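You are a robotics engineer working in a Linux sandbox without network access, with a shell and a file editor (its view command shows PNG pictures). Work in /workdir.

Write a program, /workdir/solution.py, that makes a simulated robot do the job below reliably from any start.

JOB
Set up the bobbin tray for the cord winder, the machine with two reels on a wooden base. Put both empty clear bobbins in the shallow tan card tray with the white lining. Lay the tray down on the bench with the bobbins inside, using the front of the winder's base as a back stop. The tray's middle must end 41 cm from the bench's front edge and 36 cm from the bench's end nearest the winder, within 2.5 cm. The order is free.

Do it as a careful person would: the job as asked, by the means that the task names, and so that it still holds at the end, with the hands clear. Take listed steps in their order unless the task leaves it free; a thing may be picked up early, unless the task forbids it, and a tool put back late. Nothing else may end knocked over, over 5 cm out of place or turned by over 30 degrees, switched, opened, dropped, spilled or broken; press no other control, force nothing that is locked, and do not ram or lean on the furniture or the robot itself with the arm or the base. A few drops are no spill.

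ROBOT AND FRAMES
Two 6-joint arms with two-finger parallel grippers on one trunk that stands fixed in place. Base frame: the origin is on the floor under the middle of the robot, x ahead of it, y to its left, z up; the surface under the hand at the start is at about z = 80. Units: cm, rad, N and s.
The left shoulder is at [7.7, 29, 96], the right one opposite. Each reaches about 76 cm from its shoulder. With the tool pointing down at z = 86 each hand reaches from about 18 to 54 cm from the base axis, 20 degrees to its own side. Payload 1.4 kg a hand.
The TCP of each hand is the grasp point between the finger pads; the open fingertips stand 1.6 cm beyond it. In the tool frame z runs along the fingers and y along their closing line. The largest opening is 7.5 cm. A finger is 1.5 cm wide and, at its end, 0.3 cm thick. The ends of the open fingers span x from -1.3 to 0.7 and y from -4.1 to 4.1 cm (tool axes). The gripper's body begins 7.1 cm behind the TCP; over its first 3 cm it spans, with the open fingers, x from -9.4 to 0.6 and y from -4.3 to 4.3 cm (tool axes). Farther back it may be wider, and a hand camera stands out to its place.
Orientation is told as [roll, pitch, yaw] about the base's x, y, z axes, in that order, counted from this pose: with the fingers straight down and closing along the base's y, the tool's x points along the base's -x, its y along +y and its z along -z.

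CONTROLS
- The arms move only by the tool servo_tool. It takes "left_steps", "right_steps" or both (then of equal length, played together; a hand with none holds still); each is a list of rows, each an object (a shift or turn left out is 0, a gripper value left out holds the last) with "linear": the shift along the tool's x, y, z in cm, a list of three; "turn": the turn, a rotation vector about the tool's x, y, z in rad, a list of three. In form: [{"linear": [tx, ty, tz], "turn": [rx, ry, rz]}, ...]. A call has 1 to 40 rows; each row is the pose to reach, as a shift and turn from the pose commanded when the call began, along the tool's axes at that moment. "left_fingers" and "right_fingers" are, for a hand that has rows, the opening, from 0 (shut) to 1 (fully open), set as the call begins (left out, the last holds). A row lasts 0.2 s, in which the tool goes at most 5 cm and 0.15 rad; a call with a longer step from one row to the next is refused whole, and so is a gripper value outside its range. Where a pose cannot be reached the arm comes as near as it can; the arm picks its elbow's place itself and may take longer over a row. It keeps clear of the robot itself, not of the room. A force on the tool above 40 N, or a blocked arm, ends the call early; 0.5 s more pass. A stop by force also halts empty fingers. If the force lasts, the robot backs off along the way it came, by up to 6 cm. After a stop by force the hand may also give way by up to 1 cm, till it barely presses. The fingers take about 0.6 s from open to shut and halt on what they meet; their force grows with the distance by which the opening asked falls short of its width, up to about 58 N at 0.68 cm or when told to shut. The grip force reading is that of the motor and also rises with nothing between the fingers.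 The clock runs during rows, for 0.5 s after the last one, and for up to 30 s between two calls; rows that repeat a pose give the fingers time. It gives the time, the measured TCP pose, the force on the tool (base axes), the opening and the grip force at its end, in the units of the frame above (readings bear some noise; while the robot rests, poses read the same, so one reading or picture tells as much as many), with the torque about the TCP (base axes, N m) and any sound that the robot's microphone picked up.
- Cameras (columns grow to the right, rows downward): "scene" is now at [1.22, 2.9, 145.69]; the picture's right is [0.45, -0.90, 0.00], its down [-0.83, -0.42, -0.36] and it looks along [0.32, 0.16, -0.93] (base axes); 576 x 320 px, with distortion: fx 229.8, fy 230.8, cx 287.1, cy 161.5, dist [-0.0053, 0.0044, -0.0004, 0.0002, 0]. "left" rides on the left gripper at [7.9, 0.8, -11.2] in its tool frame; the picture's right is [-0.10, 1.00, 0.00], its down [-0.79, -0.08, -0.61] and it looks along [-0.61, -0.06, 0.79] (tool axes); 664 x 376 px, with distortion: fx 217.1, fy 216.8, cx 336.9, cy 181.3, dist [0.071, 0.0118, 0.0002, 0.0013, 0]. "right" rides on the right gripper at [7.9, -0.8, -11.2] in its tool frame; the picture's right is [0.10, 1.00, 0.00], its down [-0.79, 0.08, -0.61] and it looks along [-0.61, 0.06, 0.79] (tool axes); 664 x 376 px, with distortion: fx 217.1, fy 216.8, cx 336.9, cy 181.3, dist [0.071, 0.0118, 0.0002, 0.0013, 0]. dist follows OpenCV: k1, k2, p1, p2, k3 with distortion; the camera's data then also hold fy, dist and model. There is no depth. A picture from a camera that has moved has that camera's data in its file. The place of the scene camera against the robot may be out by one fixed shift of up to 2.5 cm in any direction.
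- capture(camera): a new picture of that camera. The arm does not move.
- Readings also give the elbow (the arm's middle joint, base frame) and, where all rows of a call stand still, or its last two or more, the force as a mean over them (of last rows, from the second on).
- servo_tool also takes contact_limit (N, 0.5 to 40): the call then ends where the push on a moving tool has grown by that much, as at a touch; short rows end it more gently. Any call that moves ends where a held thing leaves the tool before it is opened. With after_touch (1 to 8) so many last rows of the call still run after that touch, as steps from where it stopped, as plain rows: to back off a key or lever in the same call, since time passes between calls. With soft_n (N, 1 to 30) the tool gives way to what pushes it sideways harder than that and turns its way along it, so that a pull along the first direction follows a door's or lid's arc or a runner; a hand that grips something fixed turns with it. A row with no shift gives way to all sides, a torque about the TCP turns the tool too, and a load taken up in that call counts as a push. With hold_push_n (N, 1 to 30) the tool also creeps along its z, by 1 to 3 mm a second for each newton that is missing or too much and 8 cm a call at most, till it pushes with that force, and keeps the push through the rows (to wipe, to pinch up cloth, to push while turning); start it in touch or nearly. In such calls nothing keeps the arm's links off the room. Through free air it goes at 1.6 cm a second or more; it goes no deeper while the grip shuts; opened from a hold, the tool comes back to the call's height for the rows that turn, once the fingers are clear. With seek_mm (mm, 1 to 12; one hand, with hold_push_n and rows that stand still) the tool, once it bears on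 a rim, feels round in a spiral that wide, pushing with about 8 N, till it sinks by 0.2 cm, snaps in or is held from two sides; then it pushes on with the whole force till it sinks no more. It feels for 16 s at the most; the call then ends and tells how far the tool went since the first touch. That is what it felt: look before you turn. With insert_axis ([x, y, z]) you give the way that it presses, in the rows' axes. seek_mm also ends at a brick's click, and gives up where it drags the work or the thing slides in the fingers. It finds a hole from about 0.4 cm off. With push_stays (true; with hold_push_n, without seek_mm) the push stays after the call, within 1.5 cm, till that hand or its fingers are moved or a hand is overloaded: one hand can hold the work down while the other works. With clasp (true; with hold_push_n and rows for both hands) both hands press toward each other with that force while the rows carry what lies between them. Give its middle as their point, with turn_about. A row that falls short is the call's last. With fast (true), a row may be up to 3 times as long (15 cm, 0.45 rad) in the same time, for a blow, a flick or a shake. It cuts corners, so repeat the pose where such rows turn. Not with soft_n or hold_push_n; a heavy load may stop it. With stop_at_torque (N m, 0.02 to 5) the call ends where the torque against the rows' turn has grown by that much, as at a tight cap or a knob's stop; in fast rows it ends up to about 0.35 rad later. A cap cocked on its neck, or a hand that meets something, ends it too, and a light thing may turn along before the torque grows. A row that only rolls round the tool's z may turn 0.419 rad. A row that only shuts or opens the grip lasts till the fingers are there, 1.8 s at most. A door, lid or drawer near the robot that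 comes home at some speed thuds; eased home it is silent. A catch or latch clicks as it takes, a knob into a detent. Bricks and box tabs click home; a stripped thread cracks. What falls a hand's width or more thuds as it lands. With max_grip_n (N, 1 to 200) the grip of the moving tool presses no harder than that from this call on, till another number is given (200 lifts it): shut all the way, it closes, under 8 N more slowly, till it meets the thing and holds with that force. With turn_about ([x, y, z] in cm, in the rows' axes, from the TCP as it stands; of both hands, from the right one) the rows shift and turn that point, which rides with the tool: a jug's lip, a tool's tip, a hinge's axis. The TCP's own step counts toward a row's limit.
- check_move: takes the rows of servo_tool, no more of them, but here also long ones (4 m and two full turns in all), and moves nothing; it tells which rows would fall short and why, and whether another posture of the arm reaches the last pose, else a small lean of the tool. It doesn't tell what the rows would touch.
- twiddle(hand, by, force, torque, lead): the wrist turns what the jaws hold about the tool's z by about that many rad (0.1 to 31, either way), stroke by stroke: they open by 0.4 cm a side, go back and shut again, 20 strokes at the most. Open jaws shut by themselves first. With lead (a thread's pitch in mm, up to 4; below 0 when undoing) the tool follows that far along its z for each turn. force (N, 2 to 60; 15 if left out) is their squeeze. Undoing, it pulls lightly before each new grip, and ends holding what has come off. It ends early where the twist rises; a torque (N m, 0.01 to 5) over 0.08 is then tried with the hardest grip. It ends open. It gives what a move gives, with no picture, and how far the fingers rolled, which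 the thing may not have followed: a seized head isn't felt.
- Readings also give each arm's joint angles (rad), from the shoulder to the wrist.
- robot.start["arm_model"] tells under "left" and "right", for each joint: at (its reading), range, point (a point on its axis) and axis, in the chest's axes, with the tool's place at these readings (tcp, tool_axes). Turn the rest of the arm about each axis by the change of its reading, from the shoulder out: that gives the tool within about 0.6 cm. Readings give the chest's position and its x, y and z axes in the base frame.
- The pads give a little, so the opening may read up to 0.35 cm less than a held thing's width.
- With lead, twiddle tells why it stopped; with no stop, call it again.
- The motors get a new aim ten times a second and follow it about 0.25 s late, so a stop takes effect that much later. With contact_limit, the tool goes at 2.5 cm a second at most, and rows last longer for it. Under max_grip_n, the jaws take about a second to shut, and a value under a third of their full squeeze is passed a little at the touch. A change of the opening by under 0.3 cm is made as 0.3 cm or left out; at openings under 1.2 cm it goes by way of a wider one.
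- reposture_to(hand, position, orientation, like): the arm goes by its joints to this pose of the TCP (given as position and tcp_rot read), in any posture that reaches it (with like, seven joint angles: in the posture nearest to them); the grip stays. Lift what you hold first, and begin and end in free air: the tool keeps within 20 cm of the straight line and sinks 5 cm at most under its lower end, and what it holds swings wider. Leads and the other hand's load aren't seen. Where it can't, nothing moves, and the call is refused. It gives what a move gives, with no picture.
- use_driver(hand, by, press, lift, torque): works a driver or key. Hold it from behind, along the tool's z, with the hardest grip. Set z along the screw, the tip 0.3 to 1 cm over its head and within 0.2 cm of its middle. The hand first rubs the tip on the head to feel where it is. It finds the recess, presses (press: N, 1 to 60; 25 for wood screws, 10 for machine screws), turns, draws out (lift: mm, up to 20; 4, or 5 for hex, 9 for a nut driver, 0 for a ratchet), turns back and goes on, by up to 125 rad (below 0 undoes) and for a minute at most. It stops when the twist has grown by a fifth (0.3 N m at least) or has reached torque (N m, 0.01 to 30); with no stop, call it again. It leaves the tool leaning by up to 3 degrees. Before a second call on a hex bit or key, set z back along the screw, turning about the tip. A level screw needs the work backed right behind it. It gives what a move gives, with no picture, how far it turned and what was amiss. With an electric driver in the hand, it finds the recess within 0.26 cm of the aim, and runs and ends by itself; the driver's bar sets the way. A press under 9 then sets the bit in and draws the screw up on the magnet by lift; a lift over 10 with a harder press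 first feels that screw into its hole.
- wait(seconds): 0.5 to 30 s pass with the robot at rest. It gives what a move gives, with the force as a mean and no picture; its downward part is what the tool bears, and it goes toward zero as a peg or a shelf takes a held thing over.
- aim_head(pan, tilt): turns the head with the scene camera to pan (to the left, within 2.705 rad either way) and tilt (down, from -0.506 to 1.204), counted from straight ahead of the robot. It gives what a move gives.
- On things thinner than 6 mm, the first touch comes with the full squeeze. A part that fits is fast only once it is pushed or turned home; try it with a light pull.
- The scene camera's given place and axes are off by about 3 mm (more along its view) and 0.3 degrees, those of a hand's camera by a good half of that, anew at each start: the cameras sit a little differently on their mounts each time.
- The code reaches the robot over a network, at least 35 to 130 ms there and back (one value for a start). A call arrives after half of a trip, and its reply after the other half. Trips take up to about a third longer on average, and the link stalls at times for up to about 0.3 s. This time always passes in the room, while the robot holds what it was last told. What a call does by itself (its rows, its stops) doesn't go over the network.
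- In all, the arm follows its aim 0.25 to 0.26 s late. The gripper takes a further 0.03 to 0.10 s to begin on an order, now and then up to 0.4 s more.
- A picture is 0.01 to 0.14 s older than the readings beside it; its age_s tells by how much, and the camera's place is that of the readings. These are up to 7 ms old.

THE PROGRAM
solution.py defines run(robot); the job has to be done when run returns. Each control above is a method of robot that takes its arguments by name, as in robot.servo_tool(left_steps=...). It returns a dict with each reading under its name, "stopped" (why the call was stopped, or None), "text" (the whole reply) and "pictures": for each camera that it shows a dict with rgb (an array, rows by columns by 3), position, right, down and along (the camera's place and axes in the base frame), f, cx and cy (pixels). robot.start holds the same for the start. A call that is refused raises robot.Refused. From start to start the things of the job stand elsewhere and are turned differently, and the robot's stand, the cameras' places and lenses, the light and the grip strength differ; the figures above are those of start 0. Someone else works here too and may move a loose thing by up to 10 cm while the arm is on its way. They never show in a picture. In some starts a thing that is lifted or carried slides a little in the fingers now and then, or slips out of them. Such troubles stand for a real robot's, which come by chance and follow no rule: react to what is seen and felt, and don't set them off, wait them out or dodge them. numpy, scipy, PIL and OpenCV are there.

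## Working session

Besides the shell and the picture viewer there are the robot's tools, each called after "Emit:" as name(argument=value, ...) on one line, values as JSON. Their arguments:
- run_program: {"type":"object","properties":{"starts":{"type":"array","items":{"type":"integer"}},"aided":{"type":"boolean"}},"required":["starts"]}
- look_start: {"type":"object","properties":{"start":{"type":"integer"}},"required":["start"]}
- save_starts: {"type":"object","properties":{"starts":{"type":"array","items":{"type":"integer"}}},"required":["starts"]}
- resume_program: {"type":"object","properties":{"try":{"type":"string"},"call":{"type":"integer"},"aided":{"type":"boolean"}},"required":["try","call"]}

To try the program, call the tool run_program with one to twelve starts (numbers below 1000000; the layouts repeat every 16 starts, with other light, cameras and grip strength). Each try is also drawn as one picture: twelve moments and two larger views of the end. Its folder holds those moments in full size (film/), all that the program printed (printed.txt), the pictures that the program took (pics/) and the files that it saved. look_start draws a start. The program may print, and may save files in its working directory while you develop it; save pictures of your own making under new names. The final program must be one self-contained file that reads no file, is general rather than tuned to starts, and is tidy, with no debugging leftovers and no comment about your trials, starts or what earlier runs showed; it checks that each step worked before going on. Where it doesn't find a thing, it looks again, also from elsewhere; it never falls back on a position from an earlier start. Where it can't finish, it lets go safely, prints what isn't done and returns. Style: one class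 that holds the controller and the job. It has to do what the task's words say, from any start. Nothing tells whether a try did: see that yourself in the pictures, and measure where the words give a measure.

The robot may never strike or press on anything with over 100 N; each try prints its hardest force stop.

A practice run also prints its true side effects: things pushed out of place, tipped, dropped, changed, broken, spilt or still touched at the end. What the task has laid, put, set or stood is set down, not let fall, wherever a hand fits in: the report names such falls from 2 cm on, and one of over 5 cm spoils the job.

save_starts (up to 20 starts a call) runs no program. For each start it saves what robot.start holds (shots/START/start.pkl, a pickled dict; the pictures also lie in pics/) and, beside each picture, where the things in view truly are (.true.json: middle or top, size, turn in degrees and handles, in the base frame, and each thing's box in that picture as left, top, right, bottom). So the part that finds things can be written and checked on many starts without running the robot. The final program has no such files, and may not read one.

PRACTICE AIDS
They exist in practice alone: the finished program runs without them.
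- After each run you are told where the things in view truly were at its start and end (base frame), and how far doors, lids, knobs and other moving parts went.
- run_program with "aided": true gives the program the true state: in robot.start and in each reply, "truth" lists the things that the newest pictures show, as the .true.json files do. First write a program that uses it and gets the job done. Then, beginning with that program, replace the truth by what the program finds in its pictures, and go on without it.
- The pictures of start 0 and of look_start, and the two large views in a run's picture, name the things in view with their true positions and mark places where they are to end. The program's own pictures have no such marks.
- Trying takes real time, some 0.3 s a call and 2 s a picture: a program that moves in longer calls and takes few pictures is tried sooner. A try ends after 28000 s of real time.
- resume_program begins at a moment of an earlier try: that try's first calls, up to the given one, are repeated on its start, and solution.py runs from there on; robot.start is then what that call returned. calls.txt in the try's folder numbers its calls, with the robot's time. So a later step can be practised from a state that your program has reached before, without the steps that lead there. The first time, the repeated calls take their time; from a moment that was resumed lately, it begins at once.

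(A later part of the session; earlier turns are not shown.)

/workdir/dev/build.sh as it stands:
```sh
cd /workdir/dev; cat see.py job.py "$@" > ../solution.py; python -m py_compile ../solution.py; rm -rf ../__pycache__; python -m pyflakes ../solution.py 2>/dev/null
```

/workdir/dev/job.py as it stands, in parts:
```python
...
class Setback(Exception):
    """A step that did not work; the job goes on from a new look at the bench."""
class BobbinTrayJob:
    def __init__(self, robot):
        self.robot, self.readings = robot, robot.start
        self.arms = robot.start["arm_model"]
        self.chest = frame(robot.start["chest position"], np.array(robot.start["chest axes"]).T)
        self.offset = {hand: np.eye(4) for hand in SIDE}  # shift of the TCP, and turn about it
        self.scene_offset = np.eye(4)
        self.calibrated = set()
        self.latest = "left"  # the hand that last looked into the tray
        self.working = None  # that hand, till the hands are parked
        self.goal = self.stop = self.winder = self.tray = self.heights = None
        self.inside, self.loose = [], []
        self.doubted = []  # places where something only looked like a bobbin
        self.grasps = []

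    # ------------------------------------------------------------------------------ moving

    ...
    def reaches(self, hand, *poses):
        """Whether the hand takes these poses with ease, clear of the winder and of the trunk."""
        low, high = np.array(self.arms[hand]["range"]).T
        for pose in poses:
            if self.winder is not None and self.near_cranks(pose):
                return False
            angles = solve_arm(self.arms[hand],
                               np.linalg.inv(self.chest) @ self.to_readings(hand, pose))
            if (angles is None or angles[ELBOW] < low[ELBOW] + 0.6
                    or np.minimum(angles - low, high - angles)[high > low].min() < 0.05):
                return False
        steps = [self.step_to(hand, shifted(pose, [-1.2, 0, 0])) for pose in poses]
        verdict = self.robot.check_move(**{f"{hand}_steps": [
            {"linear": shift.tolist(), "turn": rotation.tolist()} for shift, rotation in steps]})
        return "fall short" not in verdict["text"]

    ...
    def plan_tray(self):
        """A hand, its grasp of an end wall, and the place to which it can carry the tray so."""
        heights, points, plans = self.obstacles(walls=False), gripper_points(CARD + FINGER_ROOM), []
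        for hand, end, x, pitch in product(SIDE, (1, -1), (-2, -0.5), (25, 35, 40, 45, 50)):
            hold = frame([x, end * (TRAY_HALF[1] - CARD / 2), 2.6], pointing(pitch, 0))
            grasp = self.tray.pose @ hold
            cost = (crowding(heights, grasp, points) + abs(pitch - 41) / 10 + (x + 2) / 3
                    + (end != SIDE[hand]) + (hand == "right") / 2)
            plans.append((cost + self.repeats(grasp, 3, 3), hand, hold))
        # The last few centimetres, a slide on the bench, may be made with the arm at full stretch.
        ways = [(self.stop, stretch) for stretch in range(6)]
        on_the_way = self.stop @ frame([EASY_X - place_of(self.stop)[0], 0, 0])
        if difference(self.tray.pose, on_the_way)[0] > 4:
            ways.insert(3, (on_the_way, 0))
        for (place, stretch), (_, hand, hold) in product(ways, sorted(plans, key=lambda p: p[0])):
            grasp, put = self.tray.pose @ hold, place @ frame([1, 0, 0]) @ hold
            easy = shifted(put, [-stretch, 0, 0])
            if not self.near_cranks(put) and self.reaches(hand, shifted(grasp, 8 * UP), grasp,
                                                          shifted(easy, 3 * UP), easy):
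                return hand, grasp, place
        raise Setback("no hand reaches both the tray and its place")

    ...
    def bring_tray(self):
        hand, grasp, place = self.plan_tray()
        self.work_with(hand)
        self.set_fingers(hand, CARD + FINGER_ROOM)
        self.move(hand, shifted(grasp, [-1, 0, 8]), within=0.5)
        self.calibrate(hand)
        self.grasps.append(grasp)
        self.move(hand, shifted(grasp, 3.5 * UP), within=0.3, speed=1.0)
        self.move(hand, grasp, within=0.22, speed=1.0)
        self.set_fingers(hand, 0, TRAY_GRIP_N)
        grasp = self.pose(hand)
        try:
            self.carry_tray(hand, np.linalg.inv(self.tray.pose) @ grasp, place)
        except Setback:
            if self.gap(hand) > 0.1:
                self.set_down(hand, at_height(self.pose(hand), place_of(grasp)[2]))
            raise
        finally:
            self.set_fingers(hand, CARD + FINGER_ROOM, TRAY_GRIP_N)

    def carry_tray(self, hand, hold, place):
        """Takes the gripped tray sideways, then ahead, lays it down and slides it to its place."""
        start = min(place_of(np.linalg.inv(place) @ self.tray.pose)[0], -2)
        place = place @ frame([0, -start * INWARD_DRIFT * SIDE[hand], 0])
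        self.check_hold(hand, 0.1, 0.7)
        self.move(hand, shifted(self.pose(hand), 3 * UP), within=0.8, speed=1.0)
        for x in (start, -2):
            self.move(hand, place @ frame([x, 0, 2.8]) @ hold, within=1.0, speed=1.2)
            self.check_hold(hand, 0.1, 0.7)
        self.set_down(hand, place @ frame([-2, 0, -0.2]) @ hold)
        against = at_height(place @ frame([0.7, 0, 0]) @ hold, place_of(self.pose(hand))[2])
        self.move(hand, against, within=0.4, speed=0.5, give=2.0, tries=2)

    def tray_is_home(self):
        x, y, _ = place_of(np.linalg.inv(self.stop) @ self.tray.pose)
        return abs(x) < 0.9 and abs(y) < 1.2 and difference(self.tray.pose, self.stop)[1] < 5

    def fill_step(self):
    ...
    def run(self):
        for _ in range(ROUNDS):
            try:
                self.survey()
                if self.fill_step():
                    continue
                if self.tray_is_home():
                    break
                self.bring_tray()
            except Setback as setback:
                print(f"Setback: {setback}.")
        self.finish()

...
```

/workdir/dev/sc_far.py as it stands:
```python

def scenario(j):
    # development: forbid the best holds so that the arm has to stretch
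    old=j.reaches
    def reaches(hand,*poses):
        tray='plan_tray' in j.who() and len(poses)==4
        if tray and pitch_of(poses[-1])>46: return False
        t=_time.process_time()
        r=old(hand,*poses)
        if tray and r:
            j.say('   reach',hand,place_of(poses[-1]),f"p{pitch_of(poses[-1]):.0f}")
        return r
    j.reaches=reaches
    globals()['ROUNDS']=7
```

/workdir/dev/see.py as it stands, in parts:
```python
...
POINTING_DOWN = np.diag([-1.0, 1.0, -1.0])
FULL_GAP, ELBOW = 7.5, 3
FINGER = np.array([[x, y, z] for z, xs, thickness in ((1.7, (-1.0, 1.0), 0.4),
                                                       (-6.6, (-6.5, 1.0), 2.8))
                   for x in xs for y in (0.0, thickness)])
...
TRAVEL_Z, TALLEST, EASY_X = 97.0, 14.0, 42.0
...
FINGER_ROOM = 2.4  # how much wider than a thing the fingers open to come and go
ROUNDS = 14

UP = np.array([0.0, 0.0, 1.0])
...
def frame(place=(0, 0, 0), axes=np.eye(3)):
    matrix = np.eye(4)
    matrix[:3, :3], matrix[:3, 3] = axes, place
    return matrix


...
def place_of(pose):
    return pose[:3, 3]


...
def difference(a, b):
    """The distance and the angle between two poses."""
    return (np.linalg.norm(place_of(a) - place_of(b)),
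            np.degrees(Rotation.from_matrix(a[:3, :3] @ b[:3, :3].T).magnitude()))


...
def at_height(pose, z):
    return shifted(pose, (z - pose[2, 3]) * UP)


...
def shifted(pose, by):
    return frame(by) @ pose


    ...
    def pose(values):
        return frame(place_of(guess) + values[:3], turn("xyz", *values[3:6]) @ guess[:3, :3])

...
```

```bash
cd /workdir/dev && python - <<'EOF'
a=open('job.py').read()
old=a[a.index("        # The last few centimetres"):a.index("        raise Setback(\"no hand reaches both")]
new='''        plans.sort(key=lambda plan: plan[0])
        handover = place_of(self.stop)[0] - EASY_X
        for short in (0, SLIDE_BEYOND, handover, 2 * SLIDE_BEYOND, MOST_SHORT):
            place = self.stop @ frame([-short, 0, 0])
            if short == handover and difference(self.tray.pose, place)[0] < 4:
                continue
            for _, hand, hold in plans:
                grasp, put = self.tray.pose @ hold, place @ frame([1, 0, 0]) @ hold
                if self.reaches(hand, shifted(grasp, 8 * UP), grasp, shifted(put, [-2, 0, 3]), put):
                    return hand, grasp, short
'''
a=a.replace(old,new)
a=a.replace('''"""A hand, its grasp of an end wall, and the place to which it can carry the tray so."""''',
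'''"""A hand, its grasp of an end wall, and how far short of the stop its reach ends so."""''')
a=a.replace('''        hand, grasp, place = self.plan_tray()
''','''        hand, grasp, short = self.plan_tray()
        place, self.short = self.stop @ frame([-short, 0, 0]), min(short, MOST_SHORT)
''')
a=a.replace("against = at_height(place @ frame([0.7, 0, 0]) @ hold, place_of(self.pose(hand))[2])",
"against = at_height(place @ frame([SLIDE_BEYOND, 0, 0]) @ hold, self.pose(hand)[2, 3])")
a=a.replace('''    def tray_is_home(self):
        x, y, _ = place_of(np.linalg.inv(self.stop) @ self.tray.pose)
        return abs(x) < 0.9 and abs(y) < 1.2 and difference(self.tray.pose, self.stop)[1] < 5
''','''    def tray_is_home(self, short=0):
        x, y, _ = place_of(np.linalg.inv(self.stop) @ self.tray.pose)
        return (-0.9 - short < x < 0.9 and abs(y) < 1.2
                and difference(self.tray.pose, self.stop)[1] < 5)
''')
a=a.replace("                if self.tray_is_home():\n","                if self.tray_is_home(self.short):\n")
a=a.replace("        self.grasps = []\n","        self.grasps = []\n        self.short = 0  # how far short of the stop the carrying hand's reach ended\n")
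a=a.replace("angles[ELBOW] < low[ELBOW] + 0.6","angles[ELBOW] < low[ELBOW] + LEAST_BEND")
open('job.py','w').write(a)
s=open('see.py').read()
s=s.replace("FULL_GAP, ELBOW = 7.5, 3\n","FULL_GAP, ELBOW = 7.5, 3\nLEAST_BEND = 0.6  # rad at the elbow; a straighter arm neither follows nor feels well\n")
s=s.replace("ROUNDS = 14\n","SLIDE_BEYOND = 0.7  # how far past its place the tray's slide is aimed, so that it meets the stop\nMOST_SHORT = 2.1  # so far short of the stop, the tray is still well within the tolerance\nROUNDS = 14\n")
open('see.py','w').write(s)
EOF
diff job_v3.py job.py; awk 'length>100' job.py see.py; cd .. && sh dev/build.sh hook.py sc_far.py
```

```text
17c17,18
<         self.working = None  # the hand that has looked into the tray since the last survey
---
>         self.latest = "left"  # the hand that last looked into the tray
>         self.working = None  # that hand, till the hands are parked
21a23
>         self.short = 0  # how far short of the stop the carrying hand's reach ended
56c58
<             if (angles is None or angles[ELBOW] < low[ELBOW] + 0.6
---
>             if (angles is None or angles[ELBOW] < low[ELBOW] + LEAST_BEND
223c225
<             self.working = hand
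---
>             self.working = self.latest = hand
325c327
<         """A hand, its grasp of an end wall, and the place to which it can carry the tray so."""
---
>         """A hand, its grasp of an end wall, and how far short of the stop its reach ends so."""
333,335c335,341
<         on_the_way = self.stop @ frame([EASY_X - place_of(self.stop)[0], 0, 0])
<         for place in (self.stop, on_the_way):
<             for _, hand, hold in sorted(plans, key=lambda plan: plan[0]):
---
>         plans.sort(key=lambda plan: plan[0])
>         handover = place_of(self.stop)[0] - EASY_X
>         for short in (0, SLIDE_BEYOND, handover, 2 * SLIDE_BEYOND, MOST_SHORT):
>             place = self.stop @ frame([-short, 0, 0])
>             if short == handover and difference(self.tray.pose, place)[0] < 4:
>                 continue
>             for _, hand, hold in plans:
337,338c343,344
<                 if self.reaches(hand, shifted(grasp, 8 * UP), grasp, shifted(put, 3 * UP), put):
<                     return hand, grasp, place
---
>                 if self.reaches(hand, shifted(grasp, 8 * UP), grasp, shifted(put, [-2, 0, 3]), put):
>                     return hand, grasp, short
413c419,420
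<         hand, grasp, place = self.plan_tray()
---
>         hand, grasp, short = self.plan_tray()
>         place, self.short = self.stop @ frame([-short, 0, 0]), min(short, MOST_SHORT)
442c449
<         against = at_height(place @ frame([0.7, 0, 0]) @ hold, place_of(self.pose(hand))[2])
---
>         against = at_height(place @ frame([SLIDE_BEYOND, 0, 0]) @ hold, self.pose(hand)[2, 3])
445c452
<     def tray_is_home(self):
---
>     def tray_is_home(self, short=0):
447c454,455
<         return abs(x) < 0.9 and abs(y) < 1.2 and difference(self.tray.pose, self.stop)[1] < 5
---
>         return (-0.9 - short < x < 0.9 and abs(y) < 1.2
>                 and difference(self.tray.pose, self.stop)[1] < 5)
453c461
<             self.work_with(self.plan_tray()[0])
---
>             self.work_with(self.latest)
468c476
<                 if self.tray_is_home():
---
>                 if self.tray_is_home(self.short):
```

Emit:
run_program(starts=[119,7], aided=true)

```text
start 119: the program ran to its end; ended at 219 s after 173 calls; force stops 0; side effects: none; picture: runs/025_start119/film.png
truly, at the start (base frame, cm): empty bobbin middle [50.1, -10.7, 82.2], turned -5.0 degrees; kraft sample tray top [42.7, 2.6, 80.2], turned -90.0 degrees; empty bobbin middle [47.6, 17.3, 82.2], turned -177.0 degrees; kraft sample tray middle [42.7, 2.6, 81.9], turned -90.0 degrees; packing bench middle [73.8, -60.0, 40.0], turned -90.0 degrees; calculator middle [38.0, 30.0, 81.0], turned -96.0 degrees; order card middle [40.0, -50.0, 80.0], turned -90.0 degrees; rubber stamp middle [50.0, 33.0, 83.9], turned -82.0 degrees; marker pen middle [42.0, -70.0, 80.9], turned -90.0 degrees; wrapped lilac spool middle [57.7, -40.9, 81.4], turned 174.0 degrees; wrapped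 coral spool middle [58.8, -36.4, 81.4], turned 72.0 degrees; wrapped dusky rose spool middle [59.9, -54.2, 81.5], turned -17.0 degrees; bead jar lid middle [64.0, 33.0, 88.9], turned -80.0 degrees; clear pack of orange cord middle [63.7, -43.6, 81.5], turned -90.0 degrees; bead jar middle [64.0, 33.0, 84.6], turned -80.0 degrees; wrapped ivory spool middle [60.4, -25.7, 81.4], turned 46.0 degrees
truly, at the end (base frame, cm): empty bobbin middle [69.4, -0.4, 82.5], turned -22.0 degrees; kraft sample tray top [69.2, 4.0, 80.2], turned -89.0 degrees; empty bobbin middle [69.0, 5.5, 82.5], turned -168.0 degrees; kraft sample tray middle [69.2, 4.0, 81.9], turned -89.0 degrees; packing bench middle [73.8, -60.0, 40.0], turned -90.0 degrees; calculator middle [38.0, 30.0, 81.0], turned -96.0 degrees; order card middle [40.0, -50.0, 80.0], turned -90.0 degrees; rubber stamp middle [50.0, 33.0, 83.9], turned -82.0 degrees; wrapped lilac spool middle [57.7, -40.9, 81.4], turned 174.0 degrees; wrapped coral spool middle [58.8, -36.4, 81.4], turned 72.0 degrees; bead jar lid middle [64.0, 33.0, 88.9], turned -80.0 degrees; marker pen middle [42.0, -70.0, 80.9], turned -90.0 degrees; bead jar middle [64.0, 33.0, 84.6], turned -80.0 degrees; wrapped ivory spool middle [60.4, -25.7, 81.4], turned 46.0 degrees; wrapped dusky rose spool middle [59.9, -54.2, 81.5], turned -17.0 degrees; clear pack of orange cord middle [63.7, -43.6, 81.5], turned -90.0 degrees
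truly, parts that move: counter reset button slides from 0 (shut) to 2 (open) mm: -0 at the start, -0 to -0 on the way, -0 at the end; winder crank turns from 0 (shut) to 360 (open) degrees: 0 at the start, 0 to 0 on the way, 0 at the end; supply reel crank turns from 0 (shut) to 360 (open) degrees: 0 at the start, 0 to 0 on the way, 0 at the end; left cone cupboard door turns from 0 (shut) to 108 (open) degrees: 0 at the start, 0 to 0 on the way, 0 at the end
Setback: no bobbin is where one was expected.
Not done: the tray is not at its place against the winder's base.

start 7: the program ran to its end; ended at 187 s after 151 calls; force stops 0; side effects: none; picture: runs/025_start7/film.png
truly, at the start (base frame, cm): empty bobbin middle [50.1, -10.7, 82.2], turned -5.0 degrees; kraft sample tray top [42.7, 2.6, 80.2], turned -90.0 degrees; empty bobbin middle [47.6, 17.3, 82.2], turned -177.0 degrees; kraft sample tray middle [42.7, 2.6, 81.9], turned -90.0 degrees; packing bench middle [73.8, -60.0, 40.0], turned -90.0 degrees; order card middle [40.0, -50.0, 80.0], turned -90.0 degrees; calculator middle [38.0, 30.0, 81.0], turned -96.0 degrees; rubber stamp middle [50.0, 33.0, 83.9], turned -82.0 degrees; marker pen middle [42.0, -70.0, 80.9], turned -90.0 degrees; wrapped lilac spool middle [57.7, -40.9, 81.4], turned 174.0 degrees; wrapped coral spool middle [58.8, -36.4, 81.4], turned 72.0 degrees; wrapped dusky rose spool middle [59.9, -54.2, 81.5], turned -17.0 degrees; bead jar lid middle [64.0, 33.0, 88.9], turned -80.0 degrees; clear pack of orange cord middle [63.7, -43.6, 81.5], turned -90.0 degrees; bead jar middle [64.0, 33.0, 84.6], turned -80.0 degrees; wrapped ivory spool middle [60.4, -25.7, 81.4], turned 46.0 degrees
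truly, at the end (base frame, cm): empty bobbin middle [69.3, 1.4, 82.5], turned -75.0 degrees; kraft sample tray top [69.7, 4.5, 80.2], turned -90.0 degrees; empty bobbin middle [69.2, 6.9, 82.5], turned -167.0 degrees; kraft sample tray middle [69.7, 4.5, 81.9], turned -90.0 degrees; packing bench middle [73.8, -60.0, 40.0], turned -90.0 degrees; calculator middle [38.0, 30.0, 81.0], turned -96.0 degrees; order card middle [40.0, -50.0, 80.0], turned -90.0 degrees; rubber stamp middle [50.0, 33.0, 83.9], turned -82.0 degrees; wrapped lilac spool middle [57.7, -40.9, 81.4], turned 174.0 degrees; wrapped coral spool middle [58.8, -36.4, 81.4], turned 72.0 degrees; bead jar lid middle [64.0, 33.0, 88.9], turned -80.0 degrees; bead jar middle [64.0, 33.0, 84.6], turned -80.0 degrees; wrapped ivory spool middle [60.4, -25.7, 81.4], turned 46.0 degrees; marker pen middle [42.0, -70.0, 80.9], turned -90.0 degrees; wrapped dusky rose spool middle [59.9, -54.2, 81.5], turned -17.0 degrees; blossom twin pack middle [63.5, -31.1, 81.4], turned -52.0 degrees
truly, parts that move: counter reset button slides from 0 (shut) to 2 (open) mm: -0 at the start, -0 to -0 on the way, -0 at the end; winder crank turns from 0 (shut) to 360 (open) degrees: 0 at the start, 0 to 0 on the way, 0 at the end; supply reel crank turns from 0 (shut) to 360 (open) degrees: 0 at the start, 0 to 0 on the way, 0 at the end
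Setback: no bobbin is where one was expected.
Done: both bobbins are in the tray, 0.9 cm from the asked place.
```

```bash
cd /workdir && sh dev/build.sh && grep -c -i "hook\|scenario" solution.py
```

```text
(no output)
```

Emit:
run_program(starts=[120,121,122,123,124,125,126,127,130,135])

```text
start 120: the program ran to its end; ended at 199 s after 149 calls; force stops 0; side effects: none; picture: runs/026_start120/film.png
truly, at the start (base frame, cm): empty bobbin middle [42.8, -18.7, 82.2], turned 113.0 degrees; kraft sample tray top [35.2, -0.3, 80.2], turned -90.0 degrees; empty bobbin middle [40.9, 15.4, 82.2], turned 42.0 degrees; kraft sample tray middle [35.2, -0.3, 81.9], turned -90.0 degrees; packing bench middle [63.8, -70.0, 40.0], turned -90.0 degrees; calculator middle [28.0, 20.0, 81.0], turned -96.0 degrees; rubber stamp middle [40.0, 23.0, 83.9], turned -82.0 degrees; bead jar lid middle [54.0, 23.0, 88.9], turned -80.0 degrees; bead jar middle [54.0, 23.0, 84.6], turned -80.0 degrees; blue cord cone middle [55.5, -30.0, 86.2], turned -90.0 degrees; wrapped ivory spool middle [50.4, -35.7, 81.4], turned 46.0 degrees; blossom twin pack middle [53.5, -41.1, 81.4], turned -52.0 degrees; winder crank middle [71.1, -10.5, 92.8], turned to 0.0 degrees (shut 0.0, open 360.0); supply reel crank middle [71.1, 14.5, 92.8], turned to 0.0 degrees (shut 0.0, open 360.0); wrapped coral spool middle [48.8, -46.4, 81.4], turned 72.0 degrees; camel twin pack middle [60.9, -40.3, 81.4], turned -52.0 degrees
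truly, at the end (base frame, cm): empty bobbin middle [59.9, -8.7, 82.5], turned 93.0 degrees; kraft sample tray top [60.1, -6.1, 80.2], turned -90.0 degrees; empty bobbin middle [60.1, -2.8, 82.5], turned 11.0 degrees; kraft sample tray middle [60.2, -6.1, 81.9], turned -90.0 degrees; packing bench middle [63.8, -70.0, 40.0], turned -90.0 degrees; rubber stamp middle [40.0, 23.0, 83.9], turned -82.0 degrees; calculator middle [28.0, 20.0, 81.0], turned -96.0 degrees; wrapped coral spool middle [48.8, -46.4, 81.4], turned 72.0 degrees; wrapped ivory spool middle [50.4, -35.7, 81.4], turned 46.0 degrees; order card middle [30.0, -60.0, 80.0], turned -90.0 degrees; wrapped lilac spool middle [47.7, -50.9, 81.4], turned 174.0 degrees; bead jar lid middle [54.0, 23.0, 88.9], turned -80.0 degrees; blossom twin pack middle [53.5, -41.1, 81.4], turned -52.0 degrees; blue cord cone middle [55.5, -30.0, 86.2], turned -90.0 degrees; bead jar middle [54.0, 23.0, 84.6], turned -80.0 degrees; clear pack of orange cord middle [53.7, -53.6, 81.5], turned -90.0 degrees
truly, parts that move: winder crank turns from 0 (shut) to 360 (open) degrees: 0 at the start, 0 to 0 on the way, 0 at the end; supply reel crank turns from 0 (shut) to 360 (open) degrees: 0 at the start, 0 to 0 on the way, 0 at the end; counter reset button slides from 0 (shut) to 2 (open) mm: -0 at the start, -0 to -0 on the way, -0 at the end
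Setback: no bobbin is where one was expected.
Done: both bobbins are in the tray, 0.9 cm from the asked place.

start 121: the program ran to its end; ended at 214 s after 154 calls; force stops 0; side effects: none; picture: runs/026_start121/film.png
truly, at the start (base frame, cm): empty bobbin middle [45.3, -13.6, 82.2], turned 141.0 degrees; kraft sample tray top [38.3, -1.4, 80.2], turned -90.0 degrees; empty bobbin middle [43.4, 13.6, 82.2], turned -54.0 degrees; kraft sample tray middle [38.3, -1.4, 81.9], turned -90.0 degrees; packing bench middle [68.8, -65.0, 40.0], turned -90.0 degrees; calculator middle [33.0, 25.0, 81.0], turned -96.0 degrees; order card middle [35.0, -55.0, 80.0], turned -90.0 degrees; rubber stamp middle [45.0, 28.0, 83.9], turned -82.0 degrees; wrapped lilac spool middle [52.7, -45.9, 81.4], turned 174.0 degrees; wrapped coral spool middle [53.8, -41.4, 81.4], turned 72.0 degrees; marker pen middle [37.0, -75.0, 80.9], turned -90.0 degrees; wrapped dusky rose spool middle [54.9, -59.2, 81.5], turned -17.0 degrees; bead jar middle [59.0, 28.0, 84.6], turned -80.0 degrees; clear pack of orange cord middle [58.7, -48.6, 81.5], turned -90.0 degrees; wrapped ivory spool middle [55.4, -30.7, 81.4], turned 46.0 degrees; blossom twin pack middle [58.5, -36.1, 81.4], turned -52.0 degrees
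truly, at the end (base frame, cm): empty bobbin middle [64.6, -4.3, 82.5], turned 110.0 degrees; kraft sample tray top [65.1, -1.4, 80.2], turned -91.0 degrees; empty bobbin middle [65.0, 1.3, 82.5], turned -44.0 degrees; kraft sample tray middle [65.1, -1.4, 81.9], turned -91.0 degrees; packing bench middle [68.8, -65.0, 40.0], turned -90.0 degrees; calculator middle [33.0, 25.0, 81.0], turned -96.0 degrees; rubber stamp middle [45.0, 28.0, 83.9], turned -82.0 degrees; order card middle [35.0, -55.0, 80.0], turned -90.0 degrees; wrapped lilac spool middle [52.7, -45.9, 81.4], turned 174.0 degrees; wrapped coral spool middle [53.8, -41.4, 81.4], turned 72.0 degrees; bead jar lid middle [59.0, 28.0, 88.9], turned -80.0 degrees; wrapped ivory spool middle [55.4, -30.7, 81.4], turned 46.0 degrees; bead jar middle [59.0, 28.0, 84.6], turned -80.0 degrees; blossom twin pack middle [58.5, -36.1, 81.4], turned -52.0 degrees; blue cord cone middle [60.5, -25.0, 86.2], turned -90.0 degrees; clear pack of orange cord middle [58.7, -48.6, 81.5], turned -90.0 degrees
truly, parts that move: counter reset button slides from 0 (shut) to 2 (open) mm: -0 at the start, -0 to -0 on the way, -0 at the end; winder crank turns from 0 (shut) to 360 (open) degrees: 0 at the start, 0 to 0 on the way, 0 at the end; supply reel crank turns from 0 (shut) to 360 (open) degrees: 0 at the start, 0 to 0 on the way, 0 at the end
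Done: both bobbins are in the tray, 1.0 cm from the asked place.

start 122: the program ran to its end; ended at 249 s after 262 calls; force stops 0; side effects: none; picture: runs/026_start122/film.png
truly, at the start (base frame, cm): empty bobbin middle [40.8, -22.6, 82.2], turned -104.0 degrees; kraft sample tray top [32.9, -6.9, 80.2], turned -90.0 degrees; empty bobbin middle [41.1, 9.1, 82.2], turned 93.0 degrees; kraft sample tray middle [32.9, -6.9, 81.9], turned -90.0 degrees; packing bench middle [63.8, -70.0, 40.0], turned -90.0 degrees; calculator middle [28.0, 20.0, 81.0], turned -96.0 degrees; rubber stamp middle [40.0, 23.0, 83.9], turned -82.0 degrees; blue cord cone middle [55.5, -30.0, 86.2], turned -90.0 degrees; wrapped ivory spool middle [50.4, -35.7, 81.4], turned 46.0 degrees; bead jar lid middle [54.0, 23.0, 88.9], turned -80.0 degrees; blossom twin pack middle [53.5, -41.1, 81.4], turned -52.0 degrees; wrapped coral spool middle [48.8, -46.4, 81.4], turned 72.0 degrees; bead jar middle [54.0, 23.0, 84.6], turned -80.0 degrees; wrapped lilac spool middle [47.7, -50.9, 81.4], turned 174.0 degrees; camel twin pack middle [60.9, -40.3, 81.4], turned -52.0 degrees; rose twin pack middle [61.9, -41.9, 84.3], turned -167.0 degrees
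truly, at the end (base frame, cm): empty bobbin middle [56.8, -9.8, 81.7], turned -6.0 degrees; kraft sample tray top [60.0, -6.6, 80.2], turned -91.0 degrees; empty bobbin middle [56.8, -4.3, 81.7], turned 176.0 degrees; kraft sample tray middle [60.1, -6.6, 81.9], turned -91.0 degrees; packing bench middle [63.8, -70.0, 40.0], turned -90.0 degrees; calculator middle [28.0, 20.0, 81.0], turned -96.0 degrees; rubber stamp middle [40.0, 23.0, 83.9], turned -82.0 degrees; wrapped ivory spool middle [50.4, -35.7, 81.4], turned 46.0 degrees; wrapped coral spool middle [48.8, -46.4, 81.4], turned 72.0 degrees; order card middle [30.0, -60.0, 80.0], turned -90.0 degrees; wrapped lilac spool middle [47.7, -50.9, 81.4], turned 174.0 degrees; blue cord cone middle [55.5, -30.0, 86.2], turned -90.0 degrees; blossom twin pack middle [53.5, -41.1, 81.4], turned -52.0 degrees; bead jar lid middle [54.0, 23.0, 88.9], turned -80.0 degrees; bead jar middle [54.0, 23.0, 84.6], turned -80.0 degrees; clear pack of orange cord middle [53.7, -53.6, 81.5], turned -90.0 degrees
truly, parts that move: counter reset button slides from 0 (shut) to 2 (open) mm: -0 at the start, -0 to -0 on the way, -0 at the end; supply reel crank turns from 0 (shut) to 360 (open) degrees: 0 at the start, 0 to 0 on the way, 0 at the end; winder crank turns from 0 (shut) to 360 (open) degrees: 0 at the start, 0 to 0 on the way, 0 at the end
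Setback: the right hand doesn't hold what it should (gap 0.72 cm).
Done: both bobbins are in the tray, 0.9 cm from the asked place.

start 123: the program ran to its end; ended at 160 s after 116 calls; force stops 0; side effects: none; picture: runs/026_start123/film.png
truly, at the start (base frame, cm): empty bobbin middle [41.2, -22.8, 82.2], turned -74.0 degrees; kraft sample tray top [33.6, -1.6, 80.2], turned -90.0 degrees; empty bobbin middle [39.0, 14.2, 82.2], turned -14.0 degrees; kraft sample tray middle [33.6, -1.6, 81.9], turned -90.0 degrees; packing bench middle [63.8, -60.0, 40.0], turned -90.0 degrees; order card middle [30.0, -50.0, 80.0], turned -90.0 degrees; calculator middle [28.0, 30.0, 81.0], turned -96.0 degrees; wrapped lilac spool middle [47.7, -40.9, 81.4], turned 174.0 degrees; marker pen middle [32.0, -70.0, 80.9], turned -90.0 degrees; wrapped dusky rose spool middle [49.9, -54.2, 81.5], turned -17.0 degrees; wrapped coral spool middle [48.8, -36.4, 81.4], turned 72.0 degrees; rubber stamp middle [40.0, 33.0, 83.9], turned -82.0 degrees; clear pack of orange cord middle [53.7, -43.6, 81.5], turned -90.0 degrees; wrapped plum spool middle [54.6, -55.4, 81.5], turned -111.0 degrees; wrapped purple cone middle [53.7, -63.5, 81.5], turned -100.0 degrees; wrapped striped spool middle [50.7, -66.8, 81.3], turned -106.0 degrees
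truly, at the end (base frame, cm): empty bobbin middle [60.1, 0.8, 82.5], turned -84.0 degrees; kraft sample tray top [60.0, 3.6, 80.2], turned -91.0 degrees; empty bobbin middle [59.7, 6.3, 82.5], turned 5.0 degrees; kraft sample tray middle [60.1, 3.6, 81.9], turned -91.0 degrees; packing bench middle [63.8, -60.0, 40.0], turned -90.0 degrees; calculator middle [28.0, 30.0, 81.0], turned -96.0 degrees; rubber stamp middle [40.0, 33.0, 83.9], turned -82.0 degrees; order card middle [30.0, -50.0, 80.0], turned -90.0 degrees; wrapped lilac spool middle [47.7, -40.9, 81.4], turned 174.0 degrees; bead jar lid middle [54.0, 33.0, 88.9], turned -80.0 degrees; wrapped coral spool middle [48.8, -36.4, 81.4], turned 72.0 degrees; bead jar middle [54.0, 33.0, 84.6], turned -80.0 degrees; wrapped dusky rose spool middle [49.9, -54.2, 81.5], turned -17.0 degrees; clear pack of orange cord middle [53.7, -43.6, 81.5], turned -90.0 degrees; wrapped ivory spool middle [50.4, -25.7, 81.4], turned 46.0 degrees; blossom twin pack middle [53.5, -31.1, 81.4], turned -52.0 degrees
truly, parts that move: winder crank turns from 0 (shut) to 360 (open) degrees: 0 at the start, 0 to 0 on the way, 0 at the end; counter reset button slides from 0 (shut) to 2 (open) mm: -0 at the start, -0 to -0 on the way, -0 at the end; supply reel crank turns from 0 (shut) to 360 (open) degrees: 0 at the start, 0 to 0 on the way, 0 at the end
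Done: both bobbins are in the tray, 0.8 cm from the asked place.

start 124: the program ran to its end; ended at 159 s after 121 calls; force stops 0; side effects: none; picture: runs/026_start124/film.png
truly, at the start (base frame, cm): empty bobbin middle [45.3, -30.8, 82.2], turned 86.0 degrees; kraft sample tray top [38.5, -13.7, 80.2], turned -90.0 degrees; empty bobbin middle [48.8, 6.5, 82.2], turned -68.0 degrees; kraft sample tray middle [38.5, -13.7, 81.9], turned -90.0 degrees; packing bench middle [68.8, -70.0, 40.0], turned -90.0 degrees; order card middle [35.0, -60.0, 80.0], turned -90.0 degrees; calculator middle [33.0, 20.0, 81.0], turned -96.0 degrees; rubber stamp middle [45.0, 23.0, 83.9], turned -82.0 degrees; wrapped lilac spool middle [52.7, -50.9, 81.4], turned 174.0 degrees; wrapped coral spool middle [53.8, -46.4, 81.4], turned 72.0 degrees; marker pen middle [37.0, -80.0, 80.9], turned -90.0 degrees; bead jar lid middle [59.0, 23.0, 88.9], turned -80.0 degrees; wrapped dusky rose spool middle [54.9, -64.2, 81.5], turned -17.0 degrees; bead jar middle [59.0, 23.0, 84.6], turned -80.0 degrees; wrapped ivory spool middle [55.4, -35.7, 81.4], turned 46.0 degrees; clear pack of orange cord middle [58.7, -53.6, 81.5], turned -90.0 degrees
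truly, at the end (base frame, cm): empty bobbin middle [64.5, -9.8, 82.5], turned 87.0 degrees; kraft sample tray top [64.8, -6.5, 80.2], turned -88.0 degrees; empty bobbin middle [63.0, -3.9, 82.5], turned -46.0 degrees; kraft sample tray middle [64.9, -6.5, 81.9], turned -88.0 degrees; packing bench middle [68.8, -70.0, 40.0], turned -90.0 degrees; calculator middle [33.0, 20.0, 81.0], turned -96.0 degrees; rubber stamp middle [45.0, 23.0, 83.9], turned -82.0 degrees; order card middle [35.0, -60.0, 80.0], turned -90.0 degrees; wrapped ivory spool middle [55.4, -35.7, 81.4], turned 46.0 degrees; wrapped coral spool middle [53.8, -46.4, 81.4], turned 72.0 degrees; wrapped lilac spool middle [52.7, -50.9, 81.4], turned 174.0 degrees; blue cord cone middle [60.5, -30.0, 86.2], turned -90.0 degrees; blossom twin pack middle [58.5, -41.1, 81.4], turned -52.0 degrees; bead jar lid middle [59.0, 23.0, 88.9], turned -80.0 degrees; bead jar middle [59.0, 23.0, 84.6], turned -80.0 degrees; clear pack of orange cord middle [58.7, -53.6, 81.5], turned -90.0 degrees
truly, parts that move: counter reset button slides from 0 (shut) to 2 (open) mm: -0 at the start, -0 to -0 on the way, -0 at the end; supply reel crank turns from 0 (shut) to 360 (open) degrees: 0 at the start, 0 to 0 on the way, 0 at the end; winder crank turns from 0 (shut) to 360 (open) degrees: 0 at the start, 0 to 0 on the way, 0 at the end
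Done: both bobbins are in the tray, 1.0 cm from the asked place.

start 125: the program ran to its end; ended at 162 s after 123 calls; force stops 0; side effects: none; picture: runs/026_start125/film.png
truly, at the start (base frame, cm): empty bobbin middle [46.7, -24.2, 82.2], turned -45.0 degrees; kraft sample tray top [38.2, -3.0, 80.2], turned -90.0 degrees; empty bobbin middle [49.9, 15.9, 82.2], turned 91.0 degrees; kraft sample tray middle [38.2, -3.0, 81.9], turned -90.0 degrees; packing bench middle [68.8, -70.0, 40.0], turned -90.0 degrees; calculator middle [33.0, 20.0, 81.0], turned -96.0 degrees; order card middle [35.0, -60.0, 80.0], turned -90.0 degrees; rubber stamp middle [45.0, 23.0, 83.9], turned -82.0 degrees; wrapped lilac spool middle [52.7, -50.9, 81.4], turned 174.0 degrees; wrapped coral spool middle [53.8, -46.4, 81.4], turned 72.0 degrees; bead jar lid middle [59.0, 23.0, 88.9], turned -80.0 degrees; wrapped ivory spool middle [55.4, -35.7, 81.4], turned 46.0 degrees; bead jar middle [59.0, 23.0, 84.6], turned -80.0 degrees; blossom twin pack middle [58.5, -41.1, 81.4], turned -52.0 degrees; wrapped dusky rose spool middle [54.9, -64.2, 81.5], turned -17.0 degrees; clear pack of orange cord middle [58.7, -53.6, 81.5], turned -90.0 degrees
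truly, at the end (base frame, cm): empty bobbin middle [64.8, -9.7, 82.5], turned -54.0 degrees; kraft sample tray top [64.8, -6.5, 80.2], turned -91.0 degrees; empty bobbin middle [64.6, -4.0, 82.5], turned 100.0 degrees; kraft sample tray middle [64.9, -6.5, 81.9], turned -91.0 degrees; packing bench middle [68.8, -70.0, 40.0], turned -90.0 degrees; calculator middle [33.0, 20.0, 81.0], turned -96.0 degrees; rubber stamp middle [45.0, 23.0, 83.9], turned -82.0 degrees; order card middle [35.0, -60.0, 80.0], turned -90.0 degrees; wrapped coral spool middle [53.8, -46.4, 81.4], turned 72.0 degrees; wrapped lilac spool middle [52.7, -50.9, 81.4], turned 174.0 degrees; wrapped ivory spool middle [55.4, -35.7, 81.4], turned 46.0 degrees; bead jar lid middle [59.0, 23.0, 88.9], turned -80.0 degrees; blossom twin pack middle [58.5, -41.1, 81.4], turned -52.0 degrees; blue cord cone middle [60.5, -30.0, 86.2], turned -90.0 degrees; bead jar middle [59.0, 23.0, 84.6], turned -80.0 degrees; clear pack of orange cord middle [58.7, -53.6, 81.5], turned -90.0 degrees
truly, parts that move: counter reset button slides from 0 (shut) to 2 (open) mm: -0 at the start, -0 to -0 on the way, -0 at the end; winder crank turns from 0 (shut) to 360 (open) degrees: 0 at the start, 0 to 0 on the way, 0 at the end; supply reel crank turns from 0 (shut) to 360 (open) degrees: 0 at the start, 0 to 0 on the way, 0 at the end
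Done: both bobbins are in the tray, 0.7 cm from the asked place.

start 126: the program ran to its end; ended at 163 s after 131 calls; force stops 0; side effects: none; picture: runs/026_start126/film.png
truly, at the start (base frame, cm): empty bobbin middle [48.9, -13.9, 82.2], turned -42.0 degrees; kraft sample tray top [42.7, 0.4, 80.2], turned -90.0 degrees; kraft sample tray middle [42.7, 0.4, 81.9], turned -90.0 degrees; packing bench middle [68.8, -60.0, 40.0], turned -90.0 degrees; order card middle [35.0, -50.0, 80.0], turned -90.0 degrees; calculator middle [33.0, 30.0, 81.0], turned -96.0 degrees; rubber stamp middle [45.0, 33.0, 83.9], turned -82.0 degrees; wrapped lilac spool middle [52.7, -40.9, 81.4], turned 174.0 degrees; wrapped coral spool middle [53.8, -36.4, 81.4], turned 72.0 degrees; marker pen middle [37.0, -70.0, 80.9], turned -90.0 degrees; wrapped dusky rose spool middle [54.9, -54.2, 81.5], turned -17.0 degrees; bead jar lid middle [59.0, 33.0, 88.9], turned -80.0 degrees; clear pack of orange cord middle [58.7, -43.6, 81.5], turned -90.0 degrees; bead jar middle [59.0, 33.0, 84.6], turned -80.0 degrees; wrapped ivory spool middle [55.4, -25.7, 81.4], turned 46.0 degrees; blossom twin pack middle [58.5, -31.1, 81.4], turned -52.0 degrees
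truly, at the end (base frame, cm): empty bobbin middle [64.6, 0.8, 82.5], turned -53.0 degrees; kraft sample tray top [64.9, 3.9, 80.2], turned -91.0 degrees; empty bobbin middle [64.9, 6.4, 82.5], turned -13.0 degrees; kraft sample tray middle [65.0, 3.9, 81.9], turned -91.0 degrees; packing bench middle [68.8, -60.0, 40.0], turned -90.0 degrees; calculator middle [33.0, 30.0, 81.0], turned -96.0 degrees; order card middle [35.0, -50.0, 80.0], turned -90.0 degrees; rubber stamp middle [45.0, 33.0, 83.9], turned -82.0 degrees; wrapped lilac spool middle [52.7, -40.9, 81.4], turned 174.0 degrees; wrapped coral spool middle [53.8, -36.4, 81.4], turned 72.0 degrees; bead jar lid middle [59.0, 33.0, 88.9], turned -80.0 degrees; bead jar middle [59.0, 33.0, 84.6], turned -80.0 degrees; wrapped ivory spool middle [55.4, -25.7, 81.4], turned 46.0 degrees; blossom twin pack middle [58.5, -31.1, 81.4], turned -52.0 degrees; wrapped dusky rose spool middle [54.9, -54.2, 81.5], turned -17.0 degrees; clear pack of orange cord middle [58.7, -43.6, 81.5], turned -90.0 degrees
truly, parts that move: winder crank turns from 0 (shut) to 360 (open) degrees: 0 at the start, 0 to 0 on the way, 0 at the end; counter reset button slides from 0 (shut) to 2 (open) mm: -0 at the start, -0 to -0 on the way, -0 at the end; supply reel crank turns from 0 (shut) to 360 (open) degrees: 0 at the start, 0 to 0 on the way, 0 at the end
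Done: both bobbins are in the tray, 0.6 cm from the asked place.

start 127: the program ran to its end; ended at 157 s after 118 calls; force stops 0; side effects: none; picture: runs/026_start127/film.png
truly, at the start (base frame, cm): empty bobbin middle [47.5, -11.7, 82.2], turned -89.0 degrees; kraft sample tray top [41.5, 2.0, 80.2], turned -90.0 degrees; empty bobbin middle [50.9, 6.4, 82.2], turned 179.0 degrees; kraft sample tray middle [41.5, 2.0, 81.9], turned -90.0 degrees; packing bench middle [68.8, -65.0, 40.0], turned -90.0 degrees; order card middle [35.0, -55.0, 80.0], turned -90.0 degrees; calculator middle [33.0, 25.0, 81.0], turned -96.0 degrees; rubber stamp middle [45.0, 28.0, 83.9], turned -82.0 degrees; wrapped lilac spool middle [52.7, -45.9, 81.4], turned 174.0 degrees; wrapped coral spool middle [53.8, -41.4, 81.4], turned 72.0 degrees; marker pen middle [37.0, -75.0, 80.9], turned -90.0 degrees; wrapped dusky rose spool middle [54.9, -59.2, 81.5], turned -17.0 degrees; clear pack of orange cord middle [58.7, -48.6, 81.5], turned -90.0 degrees; wrapped ivory spool middle [55.4, -30.7, 81.4], turned 46.0 degrees; blossom twin pack middle [58.5, -36.1, 81.4], turned -52.0 degrees; wrapped plum spool middle [59.6, -60.4, 81.5], turned -111.0 degrees
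truly, at the end (base frame, cm): empty bobbin middle [65.2, -4.7, 82.5], turned -109.0 degrees; kraft sample tray top [65.1, -1.0, 80.2], turned -90.0 degrees; empty bobbin middle [64.9, 1.5, 82.5], turned -163.0 degrees; kraft sample tray middle [65.2, -1.0, 81.9], turned -90.0 degrees; packing bench middle [68.8, -65.0, 40.0], turned -90.0 degrees; calculator middle [33.0, 25.0, 81.0], turned -96.0 degrees; rubber stamp middle [45.0, 28.0, 83.9], turned -82.0 degrees; order card middle [35.0, -55.0, 80.0], turned -90.0 degrees; wrapped lilac spool middle [52.7, -45.9, 81.4], turned 174.0 degrees; wrapped coral spool middle [53.8, -41.4, 81.4], turned 72.0 degrees; bead jar lid middle [59.0, 28.0, 88.9], turned -80.0 degrees; wrapped ivory spool middle [55.4, -30.7, 81.4], turned 46.0 degrees; bead jar middle [59.0, 28.0, 84.6], turned -80.0 degrees; blossom twin pack middle [58.5, -36.1, 81.4], turned -52.0 degrees; clear pack of orange cord middle [58.7, -48.6, 81.5], turned -90.0 degrees; blue cord cone middle [60.5, -25.0, 86.2], turned -90.0 degrees
truly, parts that move: counter reset button slides from 0 (shut) to 2 (open) mm: -0 at the start, -0 to -0 on the way, -0 at the end; winder crank turns from 0 (shut) to 360 (open) degrees: 0 at the start, 0 to 0 on the way, 0 at the end; supply reel crank turns from 0 (shut) to 360 (open) degrees: 0 at the start, 0 to 0 on the way, 0 at the end
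Done: both bobbins are in the tray, 1.1 cm from the asked place.

start 130: the program ran to its end; ended at 164 s after 123 calls; force stops 0; side effects: none; picture: runs/026_start130/film.png
truly, at the start (base frame, cm): empty bobbin middle [50.6, -16.3, 82.2], turned 1.0 degrees; kraft sample tray top [42.3, -4.2, 80.2], turned -90.0 degrees; empty bobbin middle [49.1, 20.6, 82.2], turned 74.0 degrees; kraft sample tray middle [42.3, -4.2, 81.9], turned -90.0 degrees; packing bench middle [73.8, -60.0, 40.0], turned -90.0 degrees; order card middle [40.0, -50.0, 80.0], turned -90.0 degrees; calculator middle [38.0, 30.0, 81.0], turned -96.0 degrees; rubber stamp middle [50.0, 33.0, 83.9], turned -82.0 degrees; marker pen middle [42.0, -70.0, 80.9], turned -90.0 degrees; wrapped lilac spool middle [57.7, -40.8, 81.4], turned 174.0 degrees; wrapped coral spool middle [58.8, -36.4, 81.4], turned 72.0 degrees; wrapped dusky rose spool middle [59.9, -54.2, 81.5], turned -17.0 degrees; bead jar lid middle [64.0, 33.0, 88.9], turned -80.0 degrees; bead jar middle [64.0, 33.0, 84.6], turned -80.0 degrees; clear pack of orange cord middle [63.7, -43.6, 81.5], turned -90.0 degrees; wrapped plum spool middle [64.6, -55.4, 81.5], turned -111.0 degrees
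truly, at the end (base frame, cm): empty bobbin middle [70.0, 1.2, 82.5], turned -10.0 degrees; kraft sample tray top [70.0, 4.0, 80.2], turned -91.0 degrees; empty bobbin middle [69.5, 6.6, 82.5], turned 63.0 degrees; kraft sample tray middle [70.1, 4.0, 81.9], turned -91.0 degrees; packing bench middle [73.8, -60.0, 40.0], turned -90.0 degrees; calculator middle [38.0, 30.0, 81.0], turned -96.0 degrees; order card middle [40.0, -50.0, 80.0], turned -90.0 degrees; rubber stamp middle [50.0, 33.0, 83.9], turned -82.0 degrees; wrapped lilac spool middle [57.7, -40.8, 81.4], turned 174.0 degrees; wrapped coral spool middle [58.8, -36.4, 81.4], turned 72.0 degrees; bead jar lid middle [64.0, 33.0, 88.9], turned -80.0 degrees; bead jar middle [64.0, 33.0, 84.6], turned -80.0 degrees; marker pen middle [42.0, -70.0, 80.9], turned -90.0 degrees; wrapped ivory spool middle [60.4, -25.6, 81.4], turned 46.0 degrees; wrapped dusky rose spool middle [59.9, -54.2, 81.5], turned -17.0 degrees; clear pack of orange cord middle [63.7, -43.6, 81.5], turned -90.0 degrees
truly, parts that move: winder crank turns from 0 (shut) to 360 (open) degrees: 0 at the start, 0 to 0 on the way, 0 at the end; supply reel crank turns from 0 (shut) to 360 (open) degrees: 0 at the start, 0 to 0 on the way, 0 at the end; counter reset button slides from 0 (shut) to 2 (open) mm: -0 at the start, -0 to -0 on the way, -0 at the end
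Done: both bobbins are in the tray, 1.1 cm from the asked place.

start 135: the program ran to its end; ended at 163 s after 118 calls; force stops 0; side effects: none; picture: runs/026_start135/film.png
truly, at the start (base frame, cm): empty bobbin middle [50.1, -10.7, 82.2], turned -5.0 degrees; kraft sample tray top [42.7, 2.6, 80.2], turned -90.0 degrees; empty bobbin middle [47.6, 17.3, 82.2], turned -177.0 degrees; kraft sample tray middle [42.7, 2.6, 81.9], turned -90.0 degrees; packing bench middle [73.8, -60.0, 40.0], turned -90.0 degrees; order card middle [40.0, -50.0, 80.0], turned -90.0 degrees; calculator middle [38.0, 30.0, 81.0], turned -96.0 degrees; rubber stamp middle [50.0, 33.0, 83.9], turned -82.0 degrees; marker pen middle [42.0, -70.0, 80.9], turned -90.0 degrees; wrapped lilac spool middle [57.7, -40.8, 81.4], turned 174.0 degrees; wrapped coral spool middle [58.8, -36.4, 81.4], turned 72.0 degrees; wrapped dusky rose spool middle [59.9, -54.2, 81.5], turned -17.0 degrees; bead jar lid middle [64.0, 33.0, 88.9], turned -80.0 degrees; clear pack of orange cord middle [63.7, -43.6, 81.5], turned -90.0 degrees; bead jar middle [64.0, 33.0, 84.6], turned -80.0 degrees; wrapped ivory spool middle [60.4, -25.6, 81.4], turned 46.0 degrees
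truly, at the end (base frame, cm): empty bobbin middle [69.9, 1.9, 82.5], turned -24.0 degrees; kraft sample tray top [69.8, 4.9, 80.2], turned -88.0 degrees; empty bobbin middle [69.4, 8.3, 82.5], turned -167.0 degrees; kraft sample tray middle [69.8, 4.9, 81.9], turned -88.0 degrees; packing bench middle [73.8, -60.0, 40.0], turned -90.0 degrees; calculator middle [38.0, 30.0, 81.0], turned -96.0 degrees; order card middle [40.0, -50.0, 80.0], turned -90.0 degrees; rubber stamp middle [50.0, 33.0, 83.9], turned -82.0 degrees; wrapped lilac spool middle [57.7, -40.8, 81.4], turned 174.0 degrees; bead jar lid middle [64.0, 33.0, 88.9], turned -80.0 degrees; wrapped coral spool middle [58.8, -36.4, 81.4], turned 72.0 degrees; marker pen middle [42.0, -70.0, 80.9], turned -90.0 degrees; bead jar middle [64.0, 33.0, 84.6], turned -80.0 degrees; wrapped dusky rose spool middle [59.9, -54.2, 81.5], turned -17.0 degrees; wrapped ivory spool middle [60.4, -25.6, 81.4], turned 46.0 degrees; clear pack of orange cord middle [63.7, -43.6, 81.5], turned -90.0 degrees
truly, parts that move: counter reset button slides from 0 (shut) to 2 (open) mm: -0 at the start, -0 to -0 on the way, -0 at the end; winder crank turns from 0 (shut) to 360 (open) degrees: 0 at the start, 0 to 0 on the way, 0 at the end; supply reel crank turns from 0 (shut) to 360 (open) degrees: 0 at the start, 0 to 0 on the way, 0 at the end; left cone cupboard door turns from 0 (shut) to 108 (open) degrees: 0 at the start, 0 to 0 on the way, 0 at the end
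Done: both bobbins are in the tray, 1.2 cm from the asked place.
```

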